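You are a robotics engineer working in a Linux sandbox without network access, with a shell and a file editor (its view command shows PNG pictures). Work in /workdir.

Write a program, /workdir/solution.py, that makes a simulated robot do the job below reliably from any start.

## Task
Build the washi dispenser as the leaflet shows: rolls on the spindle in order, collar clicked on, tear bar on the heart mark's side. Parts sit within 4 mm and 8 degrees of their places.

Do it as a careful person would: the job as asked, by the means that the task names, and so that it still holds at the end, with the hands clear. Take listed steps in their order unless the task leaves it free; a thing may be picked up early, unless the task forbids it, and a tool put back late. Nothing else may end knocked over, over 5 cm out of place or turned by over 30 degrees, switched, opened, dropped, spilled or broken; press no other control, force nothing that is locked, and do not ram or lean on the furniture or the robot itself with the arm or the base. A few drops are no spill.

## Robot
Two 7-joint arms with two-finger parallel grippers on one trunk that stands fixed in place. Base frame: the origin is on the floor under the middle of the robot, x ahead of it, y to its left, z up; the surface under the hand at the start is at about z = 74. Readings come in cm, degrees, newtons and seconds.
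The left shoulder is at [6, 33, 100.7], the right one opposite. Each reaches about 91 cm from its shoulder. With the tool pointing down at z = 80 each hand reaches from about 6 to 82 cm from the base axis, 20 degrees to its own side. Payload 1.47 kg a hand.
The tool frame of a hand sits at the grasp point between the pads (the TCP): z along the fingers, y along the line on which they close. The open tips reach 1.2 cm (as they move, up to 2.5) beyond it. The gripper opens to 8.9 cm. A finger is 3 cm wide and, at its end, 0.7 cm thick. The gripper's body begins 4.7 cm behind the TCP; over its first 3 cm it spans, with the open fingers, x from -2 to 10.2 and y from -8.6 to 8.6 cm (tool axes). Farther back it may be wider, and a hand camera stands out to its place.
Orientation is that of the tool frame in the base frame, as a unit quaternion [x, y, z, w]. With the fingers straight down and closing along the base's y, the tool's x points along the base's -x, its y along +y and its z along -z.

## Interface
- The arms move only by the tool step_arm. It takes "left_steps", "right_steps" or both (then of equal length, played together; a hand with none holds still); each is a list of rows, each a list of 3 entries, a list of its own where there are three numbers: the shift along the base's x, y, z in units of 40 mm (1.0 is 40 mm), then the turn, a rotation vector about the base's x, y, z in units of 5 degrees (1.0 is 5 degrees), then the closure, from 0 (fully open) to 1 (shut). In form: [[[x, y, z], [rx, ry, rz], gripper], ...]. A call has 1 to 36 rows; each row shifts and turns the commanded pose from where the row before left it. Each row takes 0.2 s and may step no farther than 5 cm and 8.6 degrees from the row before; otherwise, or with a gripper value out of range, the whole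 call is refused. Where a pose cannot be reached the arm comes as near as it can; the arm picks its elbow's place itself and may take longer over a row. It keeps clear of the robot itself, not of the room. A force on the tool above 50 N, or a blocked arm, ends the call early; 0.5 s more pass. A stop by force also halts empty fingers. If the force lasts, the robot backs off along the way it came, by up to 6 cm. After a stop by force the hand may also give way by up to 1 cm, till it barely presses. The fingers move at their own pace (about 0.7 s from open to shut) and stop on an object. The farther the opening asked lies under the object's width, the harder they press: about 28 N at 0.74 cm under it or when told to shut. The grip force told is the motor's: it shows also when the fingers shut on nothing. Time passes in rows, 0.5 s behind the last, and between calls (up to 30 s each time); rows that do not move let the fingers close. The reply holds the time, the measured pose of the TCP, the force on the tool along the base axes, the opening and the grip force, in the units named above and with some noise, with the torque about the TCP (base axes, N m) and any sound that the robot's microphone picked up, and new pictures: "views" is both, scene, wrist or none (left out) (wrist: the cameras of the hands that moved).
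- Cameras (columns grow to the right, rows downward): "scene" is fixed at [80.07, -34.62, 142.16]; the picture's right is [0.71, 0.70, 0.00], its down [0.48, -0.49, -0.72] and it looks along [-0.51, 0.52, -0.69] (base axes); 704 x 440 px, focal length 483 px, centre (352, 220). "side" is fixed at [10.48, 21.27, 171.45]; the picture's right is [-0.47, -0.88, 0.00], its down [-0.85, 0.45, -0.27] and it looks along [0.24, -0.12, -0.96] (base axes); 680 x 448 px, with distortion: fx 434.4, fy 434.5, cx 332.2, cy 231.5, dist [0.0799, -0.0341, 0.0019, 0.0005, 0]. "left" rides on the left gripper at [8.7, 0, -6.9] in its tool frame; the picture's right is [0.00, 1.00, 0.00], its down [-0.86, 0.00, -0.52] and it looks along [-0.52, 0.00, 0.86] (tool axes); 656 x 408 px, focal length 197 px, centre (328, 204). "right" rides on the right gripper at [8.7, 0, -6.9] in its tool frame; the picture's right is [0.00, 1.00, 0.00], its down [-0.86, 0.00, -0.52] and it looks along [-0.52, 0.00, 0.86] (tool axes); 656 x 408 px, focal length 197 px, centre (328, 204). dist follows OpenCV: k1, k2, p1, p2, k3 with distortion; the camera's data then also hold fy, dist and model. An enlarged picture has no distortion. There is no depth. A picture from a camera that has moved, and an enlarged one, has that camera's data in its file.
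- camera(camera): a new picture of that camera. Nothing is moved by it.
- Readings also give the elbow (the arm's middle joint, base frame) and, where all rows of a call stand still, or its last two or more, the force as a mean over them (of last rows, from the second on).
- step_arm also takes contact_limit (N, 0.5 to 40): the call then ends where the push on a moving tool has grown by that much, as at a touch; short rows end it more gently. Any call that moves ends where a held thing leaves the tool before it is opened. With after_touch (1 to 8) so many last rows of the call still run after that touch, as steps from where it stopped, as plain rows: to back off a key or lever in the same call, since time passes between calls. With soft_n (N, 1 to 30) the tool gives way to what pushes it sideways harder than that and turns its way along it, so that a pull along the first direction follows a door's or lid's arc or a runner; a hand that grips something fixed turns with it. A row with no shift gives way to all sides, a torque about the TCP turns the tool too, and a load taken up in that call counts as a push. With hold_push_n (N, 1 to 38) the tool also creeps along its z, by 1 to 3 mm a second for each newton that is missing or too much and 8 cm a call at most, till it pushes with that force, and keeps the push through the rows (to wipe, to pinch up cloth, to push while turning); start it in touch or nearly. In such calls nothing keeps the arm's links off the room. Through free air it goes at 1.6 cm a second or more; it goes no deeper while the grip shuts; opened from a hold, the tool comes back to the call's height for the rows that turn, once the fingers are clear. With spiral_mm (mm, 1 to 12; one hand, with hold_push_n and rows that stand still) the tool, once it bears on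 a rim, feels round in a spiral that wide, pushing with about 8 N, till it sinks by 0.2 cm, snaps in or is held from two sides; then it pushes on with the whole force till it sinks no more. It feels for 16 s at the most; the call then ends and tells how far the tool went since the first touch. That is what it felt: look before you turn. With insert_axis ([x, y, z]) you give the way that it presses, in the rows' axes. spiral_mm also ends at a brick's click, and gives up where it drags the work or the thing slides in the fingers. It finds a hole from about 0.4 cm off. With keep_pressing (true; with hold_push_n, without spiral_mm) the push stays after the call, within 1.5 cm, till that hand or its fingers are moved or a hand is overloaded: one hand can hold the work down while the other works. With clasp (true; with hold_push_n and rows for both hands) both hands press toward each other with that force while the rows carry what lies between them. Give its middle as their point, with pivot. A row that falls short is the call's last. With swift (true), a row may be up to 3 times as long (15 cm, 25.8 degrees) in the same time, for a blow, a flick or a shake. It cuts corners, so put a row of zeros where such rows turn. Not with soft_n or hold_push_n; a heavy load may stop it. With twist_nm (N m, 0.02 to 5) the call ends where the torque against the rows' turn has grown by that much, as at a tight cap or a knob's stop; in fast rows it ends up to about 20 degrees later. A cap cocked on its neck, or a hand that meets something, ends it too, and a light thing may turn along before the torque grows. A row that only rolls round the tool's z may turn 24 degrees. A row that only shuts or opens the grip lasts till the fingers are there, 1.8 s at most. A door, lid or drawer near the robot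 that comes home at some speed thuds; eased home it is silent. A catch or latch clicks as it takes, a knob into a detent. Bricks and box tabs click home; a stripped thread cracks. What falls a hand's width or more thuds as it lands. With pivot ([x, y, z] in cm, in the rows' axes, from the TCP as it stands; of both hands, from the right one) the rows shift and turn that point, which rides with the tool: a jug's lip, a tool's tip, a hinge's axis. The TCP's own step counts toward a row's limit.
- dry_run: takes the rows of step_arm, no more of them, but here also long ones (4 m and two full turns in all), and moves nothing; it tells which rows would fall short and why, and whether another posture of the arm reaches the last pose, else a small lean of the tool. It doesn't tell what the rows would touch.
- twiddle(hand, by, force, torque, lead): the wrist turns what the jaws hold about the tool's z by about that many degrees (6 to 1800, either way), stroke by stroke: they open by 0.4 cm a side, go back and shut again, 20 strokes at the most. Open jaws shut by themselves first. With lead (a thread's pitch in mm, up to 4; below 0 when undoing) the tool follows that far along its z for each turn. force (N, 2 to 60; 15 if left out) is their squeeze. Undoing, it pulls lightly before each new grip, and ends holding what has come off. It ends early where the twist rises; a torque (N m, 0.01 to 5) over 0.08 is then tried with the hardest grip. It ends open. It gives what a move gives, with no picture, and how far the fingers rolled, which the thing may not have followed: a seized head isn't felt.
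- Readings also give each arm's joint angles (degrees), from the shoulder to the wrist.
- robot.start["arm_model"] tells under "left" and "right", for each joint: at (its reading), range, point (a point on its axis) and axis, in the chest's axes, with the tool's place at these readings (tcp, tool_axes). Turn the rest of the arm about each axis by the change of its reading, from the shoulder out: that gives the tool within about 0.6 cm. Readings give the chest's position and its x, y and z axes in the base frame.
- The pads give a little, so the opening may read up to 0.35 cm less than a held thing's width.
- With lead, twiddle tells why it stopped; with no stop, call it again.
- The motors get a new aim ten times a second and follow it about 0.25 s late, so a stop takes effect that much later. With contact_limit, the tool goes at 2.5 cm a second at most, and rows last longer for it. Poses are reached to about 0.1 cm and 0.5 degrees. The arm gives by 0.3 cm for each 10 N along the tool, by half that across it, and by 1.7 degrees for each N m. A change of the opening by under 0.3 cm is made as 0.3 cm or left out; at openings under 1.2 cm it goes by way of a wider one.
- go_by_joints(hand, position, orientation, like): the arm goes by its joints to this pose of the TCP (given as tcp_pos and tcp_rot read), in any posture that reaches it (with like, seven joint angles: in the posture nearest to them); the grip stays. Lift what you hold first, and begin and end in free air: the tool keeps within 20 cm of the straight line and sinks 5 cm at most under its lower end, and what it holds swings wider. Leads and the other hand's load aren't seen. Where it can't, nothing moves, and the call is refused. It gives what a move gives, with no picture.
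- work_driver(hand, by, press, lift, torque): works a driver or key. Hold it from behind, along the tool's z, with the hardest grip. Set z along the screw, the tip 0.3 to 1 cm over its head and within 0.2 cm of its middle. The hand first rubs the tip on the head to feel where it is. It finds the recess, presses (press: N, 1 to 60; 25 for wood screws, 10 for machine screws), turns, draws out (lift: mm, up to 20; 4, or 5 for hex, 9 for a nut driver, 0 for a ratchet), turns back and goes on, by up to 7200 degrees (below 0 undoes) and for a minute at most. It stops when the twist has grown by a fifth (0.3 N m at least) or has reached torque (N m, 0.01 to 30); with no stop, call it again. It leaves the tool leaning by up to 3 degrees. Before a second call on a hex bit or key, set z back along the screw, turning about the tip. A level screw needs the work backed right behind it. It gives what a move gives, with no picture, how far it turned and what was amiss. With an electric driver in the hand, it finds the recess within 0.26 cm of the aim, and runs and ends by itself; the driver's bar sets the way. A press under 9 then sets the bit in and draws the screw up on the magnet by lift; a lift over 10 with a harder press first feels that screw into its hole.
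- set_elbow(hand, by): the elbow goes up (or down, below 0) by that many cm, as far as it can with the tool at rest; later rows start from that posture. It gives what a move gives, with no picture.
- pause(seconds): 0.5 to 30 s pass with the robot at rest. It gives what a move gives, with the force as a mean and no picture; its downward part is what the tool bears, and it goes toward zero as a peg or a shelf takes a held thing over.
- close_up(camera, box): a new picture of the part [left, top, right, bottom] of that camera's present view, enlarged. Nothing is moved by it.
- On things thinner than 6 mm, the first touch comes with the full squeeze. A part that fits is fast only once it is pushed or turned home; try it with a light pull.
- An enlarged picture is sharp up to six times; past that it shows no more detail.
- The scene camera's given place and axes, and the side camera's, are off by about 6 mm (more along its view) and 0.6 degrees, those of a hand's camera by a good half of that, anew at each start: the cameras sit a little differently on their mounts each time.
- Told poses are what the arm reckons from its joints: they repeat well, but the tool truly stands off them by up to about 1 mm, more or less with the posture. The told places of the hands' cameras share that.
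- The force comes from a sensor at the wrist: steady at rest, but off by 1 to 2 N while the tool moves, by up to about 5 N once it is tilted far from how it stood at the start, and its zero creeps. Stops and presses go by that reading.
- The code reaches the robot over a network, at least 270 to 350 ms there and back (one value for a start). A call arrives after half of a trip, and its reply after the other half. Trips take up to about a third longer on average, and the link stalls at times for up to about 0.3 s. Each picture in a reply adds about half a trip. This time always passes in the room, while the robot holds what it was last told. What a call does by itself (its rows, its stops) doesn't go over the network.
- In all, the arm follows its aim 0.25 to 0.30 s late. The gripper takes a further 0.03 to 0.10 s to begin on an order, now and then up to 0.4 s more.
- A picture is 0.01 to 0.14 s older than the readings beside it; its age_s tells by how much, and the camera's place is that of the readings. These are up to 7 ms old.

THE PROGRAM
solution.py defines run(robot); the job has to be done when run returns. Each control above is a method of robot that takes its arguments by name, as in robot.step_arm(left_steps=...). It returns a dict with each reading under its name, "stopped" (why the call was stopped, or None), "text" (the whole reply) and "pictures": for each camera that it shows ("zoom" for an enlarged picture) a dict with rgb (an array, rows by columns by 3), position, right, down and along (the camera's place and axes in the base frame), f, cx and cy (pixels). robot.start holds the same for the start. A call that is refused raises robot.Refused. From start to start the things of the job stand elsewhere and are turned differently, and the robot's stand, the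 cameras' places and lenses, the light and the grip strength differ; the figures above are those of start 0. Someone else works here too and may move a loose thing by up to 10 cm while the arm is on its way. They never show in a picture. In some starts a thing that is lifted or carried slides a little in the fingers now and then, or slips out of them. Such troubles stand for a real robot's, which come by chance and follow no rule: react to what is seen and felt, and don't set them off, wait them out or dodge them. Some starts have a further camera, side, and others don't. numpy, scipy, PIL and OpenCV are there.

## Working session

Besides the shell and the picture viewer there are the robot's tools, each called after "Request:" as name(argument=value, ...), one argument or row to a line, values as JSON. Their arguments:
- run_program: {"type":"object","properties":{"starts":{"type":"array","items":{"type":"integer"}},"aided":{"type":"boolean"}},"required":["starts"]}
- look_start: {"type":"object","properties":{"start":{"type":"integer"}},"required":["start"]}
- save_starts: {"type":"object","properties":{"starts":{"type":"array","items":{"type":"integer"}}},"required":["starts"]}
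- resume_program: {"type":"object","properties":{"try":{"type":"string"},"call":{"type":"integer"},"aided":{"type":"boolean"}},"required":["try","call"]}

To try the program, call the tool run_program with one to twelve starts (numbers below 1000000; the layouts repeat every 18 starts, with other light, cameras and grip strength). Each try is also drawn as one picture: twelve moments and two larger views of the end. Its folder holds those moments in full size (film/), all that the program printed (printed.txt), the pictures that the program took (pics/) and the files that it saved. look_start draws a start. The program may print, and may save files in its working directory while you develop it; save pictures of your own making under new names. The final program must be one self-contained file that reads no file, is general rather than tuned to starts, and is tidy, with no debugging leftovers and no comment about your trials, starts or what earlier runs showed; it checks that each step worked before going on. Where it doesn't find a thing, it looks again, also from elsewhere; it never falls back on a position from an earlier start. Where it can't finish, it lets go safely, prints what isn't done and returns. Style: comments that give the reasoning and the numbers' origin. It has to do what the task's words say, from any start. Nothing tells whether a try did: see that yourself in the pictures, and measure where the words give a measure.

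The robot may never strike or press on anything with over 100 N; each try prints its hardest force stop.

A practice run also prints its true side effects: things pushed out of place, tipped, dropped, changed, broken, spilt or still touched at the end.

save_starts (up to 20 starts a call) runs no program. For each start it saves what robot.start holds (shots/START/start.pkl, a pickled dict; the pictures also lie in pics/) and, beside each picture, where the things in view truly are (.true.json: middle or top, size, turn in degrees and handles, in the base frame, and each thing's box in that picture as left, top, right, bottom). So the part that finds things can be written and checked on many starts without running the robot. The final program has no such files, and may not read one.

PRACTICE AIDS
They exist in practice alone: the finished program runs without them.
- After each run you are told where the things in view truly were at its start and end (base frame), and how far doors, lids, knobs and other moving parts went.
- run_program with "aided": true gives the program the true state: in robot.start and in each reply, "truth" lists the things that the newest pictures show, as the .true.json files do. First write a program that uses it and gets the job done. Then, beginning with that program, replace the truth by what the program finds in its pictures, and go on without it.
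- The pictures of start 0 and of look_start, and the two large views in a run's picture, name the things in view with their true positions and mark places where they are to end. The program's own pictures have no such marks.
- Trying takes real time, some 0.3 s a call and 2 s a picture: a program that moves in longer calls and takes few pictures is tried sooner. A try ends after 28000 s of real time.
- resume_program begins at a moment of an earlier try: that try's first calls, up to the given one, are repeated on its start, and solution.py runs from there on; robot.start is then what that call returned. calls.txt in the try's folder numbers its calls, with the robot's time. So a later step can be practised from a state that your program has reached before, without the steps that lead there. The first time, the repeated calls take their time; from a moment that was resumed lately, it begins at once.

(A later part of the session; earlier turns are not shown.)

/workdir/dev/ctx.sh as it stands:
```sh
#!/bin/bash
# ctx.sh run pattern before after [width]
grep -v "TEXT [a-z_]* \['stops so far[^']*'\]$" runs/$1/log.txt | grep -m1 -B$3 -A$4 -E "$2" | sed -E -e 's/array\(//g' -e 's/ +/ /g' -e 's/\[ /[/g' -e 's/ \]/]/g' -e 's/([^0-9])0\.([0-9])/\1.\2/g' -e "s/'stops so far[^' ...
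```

Request:
run_program(
  starts=[408,997,1039,1044,1076,1164,412,413,414,415,416,417],
)

```text
start 408: the program ran to its end; ended at 776 s after 377 calls; force stops 0; side effects: none; picture: runs/031_start408/film.png
truly, at the start (base frame, cm): dispenser cheek middle [30.2, 31.4, 78.7], turned -90.0 degrees; dispenser cheek middle [36.2, 31.4, 78.7], turned -90.0 degrees; tear bar middle [45.7, 31.0, 76.5], turned -90.0 degrees; roll spindle middle [52.0, 26.6, 76.7], turned -166.0 degrees; washi roll middle [29.2, -11.5, 75.8], turned -90.0 degrees; washi roll middle [42.8, -12.4, 75.8], turned 77.0 degrees; washi roll middle [26.9, -3.4, 75.8], turned -40.0 degrees; washi roll middle [24.4, 13.1, 75.8], turned 0.0 degrees; washi roll middle [48.7, -0.6, 75.8], turned -128.0 degrees; spindle collar middle [49.6, 17.2, 75.6], turned 74.0 degrees; dispenser base middle [34.2, 12.0, 76.0], turned -90.0 degrees; dispenser kit board middle [39.2, 12.0, 75.4], turned -90.0 degrees; yellow t-shirt middle [61.3, 53.3, 77.7], its own corners (two of the hem, then the upper outer ends) [[62.8, 48.5, 74.5], [56.8, 50.2, 74.6], [52.6, 53.1, 74.5], [62.6, 56.8, 74.6]], the middle of its top edge [56.8, 51.5, 79.1], 18% lying open; dispenser leaflet middle [68.9, 18.2, 87.3], turned -84.0 degrees; t-shirt basket middle [60.2, 53.0, 77.2], turned 0.0 degrees
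truly, at the end (base frame, cm): dispenser cheek middle [34.3, 17.6, 79.0], turned 0.0 degrees; dispenser cheek middle [34.3, 6.4, 79.0], turned 0.0 degrees; tear bar middle [31.3, 12.0, 80.3], turned -90.0 degrees; roll spindle middle [35.6, 11.9, 81.0], turned 180.0 degrees; washi roll middle [35.6, 15.1, 81.0], turned 0.0 degrees; washi roll middle [35.6, 13.3, 81.0], turned 180.0 degrees; washi roll middle [35.6, 11.8, 81.0], turned 0.0 degrees; washi roll middle [35.7, 10.3, 81.0], turned 0.0 degrees; washi roll middle [35.6, 8.8, 81.0], turned 0.0 degrees; spindle collar middle [35.6, 7.4, 81.0], turned 180.0 degrees; dispenser base middle [34.2, 12.0, 76.0], turned -90.0 degrees; dispenser kit board middle [39.2, 12.0, 75.4], turned -90.0 degrees; folded teal t-shirt middle [58.2, -28.4, 77.0], turned -89.0 degrees; folded teal t-shirt middle [58.8, -27.8, 75.0], turned -91.0 degrees
The dispenser is built.

start 997: the program ran to its end; ended at 740 s after 379 calls; force stops 0; side effects: none; picture: runs/031_start997/film.png
truly, at the start (base frame, cm): dispenser cheek middle [30.2, 16.4, 78.7], turned -90.0 degrees; dispenser cheek middle [36.2, 16.4, 78.7], turned -90.0 degrees; tear bar middle [45.7, 16.0, 76.5], turned -90.0 degrees; roll spindle middle [44.1, -3.5, 76.7], turned -41.0 degrees; washi roll middle [28.0, -28.3, 75.8], turned -4.0 degrees; washi roll middle [52.8, -15.0, 75.8], turned -93.0 degrees; washi roll middle [38.4, -27.1, 75.8], turned -134.0 degrees; washi roll middle [25.3, 0.7, 75.8], turned -80.0 degrees; washi roll middle [45.2, -17.0, 75.8], turned 130.0 degrees; spindle collar middle [23.8, -17.6, 75.5], turned -77.0 degrees; folded teal t-shirt middle [58.2, -43.4, 77.0], turned -89.0 degrees; dispenser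 kit board middle [39.2, -3.0, 75.4], turned -90.0 degrees; dispenser base middle [34.2, -3.0, 76.0], turned -90.0 degrees; folded teal t-shirt middle [58.8, -42.9, 75.0], turned -91.0 degrees; dispenser leaflet middle [73.4, -3.9, 87.3], turned -86.0 degrees; yellow t-shirt middle [61.4, 38.3, 77.7], its own corners (two of the hem, then the upper outer ends) [[62.8, 33.4, 74.5], [56.8, 35.2, 74.6], [52.7, 38.1, 74.5], [62.7, 41.8, 74.6]], the middle of its top edge [56.8, 36.5, 79.1], 18% lying open
truly, at the end (base frame, cm): dispenser cheek middle [34.3, 2.6, 79.0], turned 0.0 degrees; dispenser cheek middle [34.3, -8.6, 79.0], turned 0.0 degrees; tear bar middle [31.2, -3.0, 80.3], turned -90.0 degrees; roll spindle middle [35.6, -3.0, 81.0], turned 0.0 degrees; washi roll middle [35.6, 0.2, 81.0], turned 0.0 degrees; washi roll middle [35.6, -1.5, 81.0], turned -180.0 degrees; washi roll middle [35.5, -3.0, 81.0], turned -180.0 degrees; washi roll middle [35.6, -4.6, 81.0], turned -180.0 degrees; washi roll middle [35.6, -6.1, 81.0], turned 0.0 degrees; spindle collar middle [35.6, -7.5, 81.0], turned -180.0 degrees; folded teal t-shirt middle [58.2, -43.4, 77.0], turned -89.0 degrees; yellow t-shirt middle [61.4, 38.3, 77.7], its own corners (two of the hem, then the upper outer ends) [[62.8, 33.4, 74.5], [56.8, 35.2, 74.6], [52.7, 38.1, 74.5], [62.7, 41.8, 74.6]], the middle of its top edge [56.8, 36.5, 79.1], 18% lying open; t-shirt basket middle [60.2, 38.0, 77.2], turned 0.0 degrees; folded teal t-shirt middle [58.8, -42.9, 75.0], turned -91.0 degrees
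The dispenser is built.

start 1039: the program ran to its end; ended at 1211 s after 576 calls; force stops 0; side effects: none; picture: runs/031_start1039/film.png
truly, at the start (base frame, cm): dispenser cheek middle [30.2, 11.4, 78.7], turned -90.0 degrees; dispenser cheek middle [36.2, 11.4, 78.7], turned -90.0 degrees; tear bar middle [45.7, 11.0, 76.5], turned -90.0 degrees; roll spindle middle [36.3, -28.6, 76.7], turned -68.0 degrees; washi roll middle [25.4, -23.5, 75.8], turned 119.0 degrees; washi roll middle [23.8, -12.6, 75.7], turned -127.0 degrees; washi roll middle [44.6, -21.5, 75.8], turned -38.0 degrees; washi roll middle [24.5, 4.3, 75.8], turned 51.0 degrees; washi roll middle [52.7, -22.5, 75.8], turned -101.0 degrees; spindle collar middle [48.9, -6.7, 75.6], turned -33.0 degrees; folded teal t-shirt middle [58.2, -48.4, 77.0], turned -89.0 degrees; folded teal t-shirt middle [58.8, -47.8, 75.0], turned -91.0 degrees; dispenser leaflet middle [72.4, -10.3, 87.3], turned -91.0 degrees; dispenser kit board middle [39.2, -8.0, 75.4], turned -90.0 degrees; dispenser base middle [34.2, -8.0, 76.0], turned -90.0 degrees; yellow t-shirt middle [61.3, 33.3, 77.7], its own corners (two of the hem, then the upper outer ends) [[62.8, 28.5, 74.5], [56.8, 30.2, 74.6], [52.6, 33.1, 74.5], [62.6, 36.8, 74.6]], the middle of its top edge [56.8, 31.5, 79.1], 18% lying open
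truly, at the end (base frame, cm): dispenser cheek middle [34.3, -2.4, 79.0], turned 0.0 degrees; dispenser cheek middle [34.3, -13.5, 79.0], turned 0.0 degrees; tear bar middle [31.2, -7.9, 80.3], turned 90.0 degrees; roll spindle middle [35.7, -7.9, 81.0], turned 180.0 degrees; washi roll middle [35.7, -4.8, 81.0], turned 0.0 degrees; washi roll middle [35.6, -6.6, 81.0], turned -1.0 degrees; washi roll middle [35.6, -8.1, 81.0], turned 180.0 degrees; washi roll middle [35.7, -9.6, 81.0], turned 0.0 degrees; washi roll middle [35.7, -11.1, 81.0], turned 180.0 degrees; spindle collar middle [35.7, -12.5, 81.0], turned 180.0 degrees; dispenser base middle [34.2, -8.0, 76.0], turned -90.0 degrees; yellow t-shirt middle [61.3, 33.3, 77.7], its own corners (two of the hem, then the upper outer ends) [[62.8, 28.5, 74.5], [56.8, 30.2, 74.6], [52.6, 33.1, 74.5], [62.6, 36.8, 74.6]], the middle of its top edge [56.8, 31.5, 79.1], 18% lying open; t-shirt basket middle [60.2, 33.0, 77.2], turned 0.0 degrees; dispenser kit board middle [39.2, -8.0, 75.4], turned -90.0 degrees; folded teal t-shirt middle [58.2, -48.4, 77.0], turned -89.0 degrees
the spindle has left the fingers
the first cheek has left the fingers
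the fingers had no room at the first cheek
the first cheek has left the fingers
the tear bar has left the fingers
The dispenser is built.

start 1044: the program ran to its end; ended at 799 s after 388 calls; force stops 0; side effects: none; picture: runs/031_start1044/film.png
truly, at the start (base frame, cm): dispenser cheek middle [30.2, 31.4, 78.7], turned -90.0 degrees; dispenser cheek middle [36.2, 31.4, 78.7], turned -90.0 degrees; tear bar middle [45.7, 31.0, 76.5], turned -90.0 degrees; roll spindle middle [47.1, 18.9, 76.7], turned -54.0 degrees; washi roll middle [27.4, -0.7, 75.8], turned 68.0 degrees; washi roll middle [41.9, -12.3, 75.8], turned 45.0 degrees; washi roll middle [54.1, 17.2, 75.8], turned -68.0 degrees; washi roll middle [51.7, -11.3, 75.8], turned 38.0 degrees; washi roll middle [29.5, -14.0, 75.8], turned 162.0 degrees; spindle collar middle [53.6, 0.7, 75.6], turned 45.0 degrees; yellow t-shirt middle [61.3, 53.3, 77.7], its own corners (two of the hem, then the upper outer ends) [[62.8, 48.5, 74.5], [56.8, 50.2, 74.6], [52.6, 53.1, 74.5], [62.6, 56.8, 74.6]], the middle of its top edge [56.8, 51.5, 79.1], 18% lying open; t-shirt basket middle [60.2, 53.0, 77.2], turned 0.0 degrees; dispenser leaflet middle [71.3, 11.2, 87.3], turned -86.0 degrees; folded teal t-shirt middle [58.2, -28.4, 77.0], turned -89.0 degrees; dispenser kit board middle [39.2, 12.0, 75.4], turned -90.0 degrees; folded teal t-shirt middle [58.8, -27.8, 75.0], turned -91.0 degrees
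truly, at the end (base frame, cm): dispenser cheek middle [34.3, 17.5, 79.0], turned 0.0 degrees; dispenser cheek middle [34.3, 6.4, 79.0], turned 0.0 degrees; tear bar middle [31.2, 12.0, 80.3], turned -90.0 degrees; roll spindle middle [35.6, 11.9, 81.0], turned 0.0 degrees; washi roll middle [35.6, 15.0, 81.0], turned -180.0 degrees; washi roll middle [35.6, 13.2, 81.0], turned 0.0 degrees; washi roll middle [35.6, 11.7, 81.0], turned 0.0 degrees; washi roll middle [35.6, 10.2, 81.0], turned 0.0 degrees; washi roll middle [35.7, 8.7, 81.0], turned -180.0 degrees; spindle collar middle [35.6, 7.4, 81.0], turned 0.0 degrees; dispenser base middle [34.2, 12.0, 76.0], turned -90.0 degrees; dispenser kit board middle [39.2, 12.0, 75.4], turned -90.0 degrees; folded teal t-shirt middle [58.2, -28.4, 77.0], turned -89.0 degrees; folded teal t-shirt middle [58.8, -27.8, 75.0], turned -91.0 degrees
The dispenser is built.

start 1076: the program ran to its end; ended at 835 s after 416 calls; force stops 0; side effects: none; picture: runs/031_start1076/film.png
truly, at the start (base frame, cm): dispenser cheek middle [30.2, 31.4, 78.7], turned -90.0 degrees; dispenser cheek middle [36.2, 31.4, 78.7], turned -90.0 degrees; tear bar middle [45.7, 31.0, 76.5], turned -90.0 degrees; roll spindle middle [42.6, -11.8, 76.7], turned 47.0 degrees; washi roll middle [30.9, -0.7, 75.8], turned -97.0 degrees; washi roll middle [52.9, -6.1, 75.8], turned 172.0 degrees; washi roll middle [53.6, 0.3, 75.8], turned 85.0 degrees; washi roll middle [23.2, -3.4, 75.5], turned 81.0 degrees; washi roll middle [52.5, 21.6, 75.8], turned -151.0 degrees; spindle collar middle [42.6, -1.8, 75.6], turned 16.0 degrees; dispenser base middle [34.2, 12.0, 76.0], turned -90.0 degrees; dispenser kit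 board middle [39.2, 12.0, 75.4], turned -90.0 degrees; yellow t-shirt middle [61.3, 53.3, 77.7], its own corners (two of the hem, then the upper outer ends) [[62.8, 48.5, 74.5], [56.8, 50.2, 74.6], [52.6, 53.1, 74.5], [62.6, 56.8, 74.6]], the middle of its top edge [56.8, 51.5, 79.1], 18% lying open; t-shirt basket middle [60.2, 53.0, 77.2], turned 0.0 degrees; dispenser leaflet middle [71.6, 14.2, 87.3], turned -93.0 degrees; folded teal t-shirt middle [58.2, -28.4, 77.0], turned -89.0 degrees
truly, at the end (base frame, cm): dispenser cheek middle [34.3, 17.5, 79.0], turned 0.0 degrees; dispenser cheek middle [34.3, 6.4, 79.0], turned 0.0 degrees; tear bar middle [31.2, 12.0, 80.3], turned -90.0 degrees; roll spindle middle [35.6, 12.0, 81.0], turned 180.0 degrees; washi roll middle [35.7, 15.1, 81.0], turned 0.0 degrees; washi roll middle [35.6, 13.3, 81.0], turned 179.0 degrees; washi roll middle [35.6, 11.8, 81.0], turned 180.0 degrees; washi roll middle [35.6, 10.3, 81.0], turned 180.0 degrees; washi roll middle [35.6, 8.8, 81.0], turned 180.0 degrees; spindle collar middle [35.6, 7.4, 81.0], turned 0.0 degrees; dispenser base middle [34.2, 12.0, 76.0], turned -90.0 degrees; dispenser kit board middle [39.2, 12.0, 75.4], turned -90.0 degrees; folded teal t-shirt middle [58.2, -28.4, 77.0], turned -89.0 degrees; folded teal t-shirt middle [58.8, -27.8, 75.0], turned -91.0 degrees
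the fingers closed to 2.8 cm on the collar
The dispenser is built.

start 1164: the program ran to its end; ended at 817 s after 392 calls; force stops 0; side effects: none; picture: runs/031_start1164/film.png
truly, at the start (base frame, cm): dispenser cheek middle [30.2, 31.4, 78.7], turned -90.0 degrees; dispenser cheek middle [36.2, 31.4, 78.7], turned -90.0 degrees; tear bar middle [45.7, 31.0, 76.5], turned -90.0 degrees; roll spindle middle [52.0, 26.6, 76.7], turned -166.0 degrees; washi roll middle [29.2, -11.5, 75.8], turned -90.0 degrees; washi roll middle [42.8, -12.4, 75.8], turned 77.0 degrees; washi roll middle [26.9, -3.4, 75.8], turned -40.0 degrees; washi roll middle [24.4, 13.1, 75.8], turned 0.0 degrees; washi roll middle [48.7, -0.6, 75.8], turned -128.0 degrees; spindle collar middle [49.6, 17.2, 75.6], turned 74.0 degrees; dispenser base middle [34.2, 12.0, 76.0], turned -90.0 degrees; dispenser kit board middle [39.2, 12.0, 75.4], turned -90.0 degrees; folded teal t-shirt middle [58.2, -28.4, 77.0], turned -89.0 degrees; yellow t-shirt middle [61.3, 53.3, 77.7], its own corners (two of the hem, then the upper outer ends) [[62.8, 48.5, 74.5], [56.8, 50.2, 74.6], [52.6, 53.1, 74.5], [62.6, 56.8, 74.6]], the middle of its top edge [56.8, 51.5, 79.1], 18% lying open; folded teal t-shirt middle [58.8, -27.8, 75.0], turned -91.0 degrees; t-shirt basket middle [60.2, 53.0, 77.2], turned 0.0 degrees
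truly, at the end (base frame, cm): dispenser cheek middle [34.3, 17.6, 79.0], turned 0.0 degrees; dispenser cheek middle [34.3, 6.4, 79.0], turned 0.0 degrees; tear bar middle [31.2, 12.0, 80.3], turned -90.0 degrees; roll spindle middle [35.6, 11.9, 81.0], turned 180.0 degrees; washi roll middle [35.6, 15.0, 81.0], turned 0.0 degrees; washi roll middle [35.6, 13.2, 81.0], turned 180.0 degrees; washi roll middle [35.6, 11.7, 81.0], turned 0.0 degrees; washi roll middle [35.6, 10.2, 81.0], turned 0.0 degrees; washi roll middle [35.6, 8.7, 81.0], turned 180.0 degrees; spindle collar middle [35.6, 7.4, 81.0], turned 0.0 degrees; dispenser base middle [34.2, 12.0, 76.0], turned -90.0 degrees; dispenser kit board middle [39.2, 12.0, 75.4], turned -90.0 degrees; folded teal t-shirt middle [58.2, -28.4, 77.0], turned -89.0 degrees; folded teal t-shirt middle [58.8, -27.8, 75.0], turned -91.0 degrees
The dispenser is built.

start 412: the program ran to its end; ended at 752 s after 375 calls; force stops 0; side effects: none; picture: runs/031_start412/film.png
truly, at the start (base frame, cm): dispenser cheek middle [35.2, 21.4, 78.7], turned -90.0 degrees; dispenser cheek middle [41.2, 21.4, 78.7], turned -90.0 degrees; tear bar middle [50.7, 21.0, 76.5], turned -90.0 degrees; roll spindle middle [28.6, -22.7, 80.5], turned -100.0 degrees; washi roll middle [58.4, -10.8, 75.8], turned -101.0 degrees; washi roll middle [28.0, 3.4, 75.4], turned 89.0 degrees; washi roll middle [45.7, -19.7, 75.8], turned 10.0 degrees; washi roll middle [60.4, -3.6, 75.4], turned 79.0 degrees; washi roll middle [36.2, -22.5, 75.8], turned -175.0 degrees; spindle collar middle [50.4, 2.6, 75.6], turned 75.0 degrees; dispenser base middle [39.2, 2.0, 76.0], turned -90.0 degrees; dispenser kit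 board middle [44.2, 2.0, 75.4], turned -90.0 degrees
truly, at the end (base frame, cm): dispenser cheek middle [39.3, 7.5, 79.0], turned 0.0 degrees; dispenser cheek middle [39.3, -3.6, 79.0], turned 0.0 degrees; tear bar middle [36.2, 2.0, 80.3], turned -90.0 degrees; roll spindle middle [40.7, 1.9, 81.0], turned 0.0 degrees; washi roll middle [40.7, 5.0, 81.0], turned 0.0 degrees; washi roll middle [40.7, 3.4, 81.0], turned 2.0 degrees; washi roll middle [40.7, 1.7, 81.0], turned 0.0 degrees; washi roll middle [40.7, 0.2, 81.0], turned -180.0 degrees; washi roll middle [40.7, -1.3, 81.0], turned -180.0 degrees; spindle collar middle [40.7, -2.6, 81.0], turned 0.0 degrees
The dispenser is built.

start 413: the program ran to its end; ended at 716 s after 378 calls; force stops 0; side effects: none; picture: runs/031_start413/film.png
truly, at the start (base frame, cm): dispenser cheek middle [40.2, 26.4, 78.7], turned -90.0 degrees; dispenser cheek middle [46.2, 26.4, 78.7], turned -90.0 degrees; tear bar middle [55.7, 26.0, 76.5], turned -90.0 degrees; roll spindle middle [59.4, 32.8, 76.7], turned -123.0 degrees; washi roll middle [35.8, -19.4, 75.8], turned -57.0 degrees; washi roll middle [45.9, -14.6, 75.8], turned -54.0 degrees; washi roll middle [38.4, -9.0, 75.8], turned -59.0 degrees; washi roll middle [54.7, 5.9, 75.8], turned 80.0 degrees; washi roll middle [53.5, -3.6, 75.8], turned 104.0 degrees; spindle collar middle [60.5, -8.2, 75.6], turned -132.0 degrees; dispenser base middle [44.2, 7.0, 76.0], turned -90.0 degrees; dispenser kit board middle [49.2, 7.0, 75.4], turned -90.0 degrees
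truly, at the end (base frame, cm): dispenser cheek middle [44.3, 12.6, 79.0], turned 0.0 degrees; dispenser cheek middle [44.3, 1.4, 79.0], turned 0.0 degrees; tear bar middle [41.3, 7.0, 80.3], turned -90.0 degrees; roll spindle middle [45.7, 7.0, 81.0], turned -180.0 degrees; washi roll middle [45.7, 10.2, 81.0], turned 0.0 degrees; washi roll middle [45.7, 8.5, 81.0], turned -1.0 degrees; washi roll middle [45.7, 7.0, 81.0], turned 0.0 degrees; washi roll middle [45.7, 5.4, 81.0], turned 180.0 degrees; washi roll middle [45.7, 3.9, 81.0], turned -180.0 degrees; spindle collar middle [45.7, 2.5, 81.0], turned 180.0 degrees; dispenser base middle [44.2, 7.0, 76.0], turned -90.0 degrees
The dispenser is built.

start 414: the program ran to its end; ended at 795 s after 391 calls; force stops 0; side effects: none; picture: runs/031_start414/film.png
truly, at the start (base frame, cm): dispenser cheek middle [30.2, 31.4, 78.7], turned -90.0 degrees; dispenser cheek middle [36.2, 31.4, 78.7], turned -90.0 degrees; tear bar middle [45.7, 31.0, 76.5], turned -90.0 degrees; roll spindle middle [47.1, 18.9, 76.7], turned -54.0 degrees; washi roll middle [27.4, -0.7, 75.8], turned 68.0 degrees; washi roll middle [41.9, -12.3, 75.8], turned 45.0 degrees; washi roll middle [54.1, 17.2, 75.8], turned -68.0 degrees; washi roll middle [51.7, -11.3, 75.8], turned 38.0 degrees; washi roll middle [29.5, -14.0, 75.8], turned 162.0 degrees; spindle collar middle [53.6, 0.7, 75.6], turned 45.0 degrees; dispenser base middle [34.2, 12.0, 76.0], turned -90.0 degrees; dispenser kit board middle [39.2, 12.0, 75.4], turned -90.0 degrees; dispenser leaflet middle [71.3, 11.1, 87.3], turned -86.0 degrees; red tape gun middle [41.1, 82.0, 76.9], turned 0.0 degrees; folded teal t-shirt middle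 [58.2, -28.4, 77.0], turned -89.0 degrees
truly, at the end (base frame, cm): dispenser cheek middle [34.3, 17.5, 79.0], turned 0.0 degrees; dispenser cheek middle [34.3, 6.4, 79.0], turned 0.0 degrees; tear bar middle [31.2, 12.0, 80.3], turned -90.0 degrees; roll spindle middle [35.6, 11.9, 81.0], turned 0.0 degrees; washi roll middle [35.6, 15.1, 81.0], turned -180.0 degrees; washi roll middle [35.6, 13.3, 81.0], turned -180.0 degrees; washi roll middle [35.6, 11.8, 81.0], turned 0.0 degrees; washi roll middle [35.6, 10.3, 81.0], turned 0.0 degrees; washi roll middle [35.7, 8.8, 81.0], turned -180.0 degrees; spindle collar middle [35.6, 7.4, 81.0], turned -180.0 degrees; dispenser base middle [34.2, 12.0, 76.0], turned -90.0 degrees; dispenser kit board middle [39.2, 12.0, 75.4], turned -90.0 degrees; folded teal t-shirt middle [58.2, -28.4, 77.0], turned -89.0 degrees; folded teal t-shirt middle [58.8, -27.9, 75.0], turned -91.0 degrees
The dispenser is built.

start 415: the program ran to its end; ended at 827 s after 402 calls; force stops 0; side effects: none; picture: runs/031_start415/film.png
truly, at the start (base frame, cm): dispenser cheek middle [45.2, 21.4, 78.7], turned -90.0 degrees; dispenser cheek middle [51.2, 21.4, 78.7], turned -90.0 degrees; tear bar middle [60.7, 21.0, 76.5], turned -90.0 degrees; roll spindle middle [76.7, -17.4, 75.6], turned -140.0 degrees; washi roll middle [62.5, -19.9, 75.8], turned 98.0 degrees; washi roll middle [46.0, -11.4, 75.8], turned -104.0 degrees; washi roll middle [65.9, 1.9, 75.8], turned 7.0 degrees; washi roll middle [58.8, 1.7, 75.8], turned -7.0 degrees; washi roll middle [39.9, 5.5, 75.8], turned 29.0 degrees; spindle collar middle [46.5, -24.1, 75.6], turned 115.0 degrees; dispenser base middle [49.2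, 2.0, 76.0], turned -90.0 degrees; dispenser kit board middle [54.2, 2.0, 75.4], turned -90.0 degrees
truly, at the end (base frame, cm): dispenser cheek middle [49.3, 7.5, 79.0], turned 0.0 degrees; dispenser cheek middle [49.3, -3.6, 79.0], turned 0.0 degrees; tear bar middle [46.2, 1.9, 80.3], turned -90.0 degrees; roll spindle middle [50.6, 2.0, 81.0], turned 0.0 degrees; washi roll middle [50.6, 5.1, 81.0], turned 0.0 degrees; washi roll middle [50.6, 3.4, 81.0], turned -179.0 degrees; washi roll middle [50.6, 1.8, 81.0], turned 0.0 degrees; washi roll middle [50.6, 0.3, 81.0], turned 0.0 degrees; washi roll middle [50.6, -1.2, 81.0], turned 0.0 degrees; spindle collar middle [50.6, -2.6, 81.0], turned 0.0 degrees
The dispenser is built.

start 416: the program ran to its end; ended at 749 s after 385 calls; force stops 0; side effects: none; picture: runs/031_start416/film.png
truly, at the start (base frame, cm): dispenser cheek middle [40.2, 16.4, 78.7], turned -90.0 degrees; dispenser cheek middle [46.2, 16.4, 78.7], turned -90.0 degrees; tear bar middle [55.7, 16.0, 76.5], turned -90.0 degrees; roll spindle middle [48.7, 9.2, 77.2], turned 141.0 degrees; washi roll middle [33.3, -13.4, 75.5], turned 127.0 degrees; washi roll middle [55.4, -26.3, 75.8], turned 124.0 degrees; washi roll middle [64.7, 0.2, 75.6], turned 50.0 degrees; washi roll middle [63.0, -15.7, 75.8], turned 82.0 degrees; washi roll middle [55.9, 0.7, 75.8], turned 136.0 degrees; spindle collar middle [53.4, -6.8, 75.6], turned -81.0 degrees; dispenser base middle [44.2, -3.0, 76.0], turned -90.0 degrees; dispenser kit board middle [49.2, -3.0, 75.4], turned -90.0 degrees; folded teal t-shirt middle [68.2, -43.4, 77.0], turned -89.0 degrees
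truly, at the end (base frame, cm): dispenser cheek middle [44.3, 2.6, 79.0], turned 0.0 degrees; dispenser cheek middle [44.4, -8.5, 79.0], turned 0.0 degrees; tear bar middle [41.3, -2.9, 80.3], turned -90.0 degrees; roll spindle middle [45.7, -2.9, 81.0], turned 0.0 degrees; washi roll middle [45.7, 0.2, 81.0], turned -180.0 degrees; washi roll middle [45.7, -1.4, 81.0], turned 0.0 degrees; washi roll middle [45.7, -3.0, 81.0], turned 0.0 degrees; washi roll middle [45.7, -4.6, 81.0], turned 0.0 degrees; washi roll middle [45.7, -6.1, 81.0], turned 0.0 degrees; spindle collar middle [45.7, -7.4, 81.0], turned -180.0 degrees
The dispenser is built.

start 417: the program ran to its end; ended at 774 s after 368 calls; force stops 0; side effects: none; picture: runs/031_start417/film.png
truly, at the start (base frame, cm): dispenser cheek middle [45.2, 16.4, 78.7], turned -90.0 degrees; dispenser cheek middle [51.2, 16.4, 78.7], turned -90.0 degrees; tear bar middle [60.7, 16.0, 76.5], turned -90.0 degrees; roll spindle middle [69.8, -24.9, 80.5], turned -163.0 degrees; washi roll middle [38.6, -31.4, 75.3], turned -53.0 degrees; washi roll middle [48.5, -25.0, 75.8], turned -29.0 degrees; washi roll middle [47.7, -17.4, 75.8], turned 119.0 degrees; washi roll middle [56.5, -19.5, 75.8], turned 124.0 degrees; washi roll middle [38.0, -10.2, 75.4], turned 151.0 degrees; spindle collar middle [61.4, -0.6, 75.6], turned -23.0 degrees; folded teal t-shirt middle [73.2, -43.4, 77.0], turned -89.0 degrees; dispenser base middle [49.2, -3.0, 76.0], turned -90.0 degrees; folded teal t-shirt middle [73.8, -42.9, 75.0], turned -91.0 degrees; dispenser kit board middle [54.2, -3.0, 75.4], turned -90.0 degrees
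truly, at the end (base frame, cm): dispenser cheek middle [49.3, 2.5, 79.0], turned 0.0 degrees; dispenser cheek middle [49.3, -8.5, 79.0], turned 0.0 degrees; tear bar middle [46.2, -3.1, 80.3], turned -90.0 degrees; roll spindle middle [50.6, -3.1, 81.0], turned -180.0 degrees; washi roll middle [50.6, 0.0, 81.0], turned 0.0 degrees; washi roll middle [50.6, -1.7, 81.0], turned 0.0 degrees; washi roll middle [50.6, -3.2, 81.0], turned 0.0 degrees; washi roll middle [50.6, -4.7, 81.0], turned -179.0 degrees; washi roll middle [50.7, -6.3, 81.0], turned -180.0 degrees; spindle collar middle [50.7, -7.6, 81.0], turned -180.0 degrees
The dispenser is built.
```

```bash
cd /workdir; for r in 1039 1076; do echo == $r; dev/ctx.sh 031_start$r TROUBLE 6 0 170; done
```

```text
== 1039
[118s #59] examine spindle .59 231 [36.26 -28.61 76.72] [-.92 -.39 -.03] d [.09 .9]
[120s #60] line right [36.73 -29.95 82.07] err [-.06 -.01 .04] [-.45 -.11 -.26] F [-.7, .6, .3] w 4.76 
[123s #61] line right [37.73 -28.49 78.49] err [.02 -.04 .04] [-.45 -.11 -.26] F [-.7, .2, .2] w 4.76 
[126s #63] open right 2.0 -> 2.99 25.5 F [-.4, .6, .7]
[128s #64] line right [37.73 -28.54 81.03] err [0. -.1 .04] [-.09 -.13 -.04] F [-.4, .1, -.3] w 2.99 
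[130s #65] TEXT step_arm ['stopped in row 3 (right hand): the held thing left the tool; the commanded pose is now the measured one']
[130s #65] TROUBLE the spindle has left the fingers
== 1076
[470s #231] swing left [49.17 6.34 103.05] [28. 5. 4. 100. 1. 74. -73.] dq .6
[472s #232] swing left [42.4 -1.93 83.71] [42. 16. 2. 119. -1. 45. -61.] dq 2.2
[472s #233] examine collar .83 230 [42.53 -1.77 75.74] [0. 0. 1.] d [.26 .32]
[475s #234] line left [42.56 -1.66 81.72] err [0. .01 .02] [.27 .13 .09] F [.2, .4, .2] w 5.57 
[478s #235] line left [42.55 -1.68 77.72] err [.04 -.01 -.01] [.27 .13 .09] F [.1, .4, .2] w 5.57 
[480s #237] open left 2.8 -> 2.75 .1 F [.1, .5, .3]
[480s #237] TROUBLE the fingers closed to 2.8 cm on the collar
```

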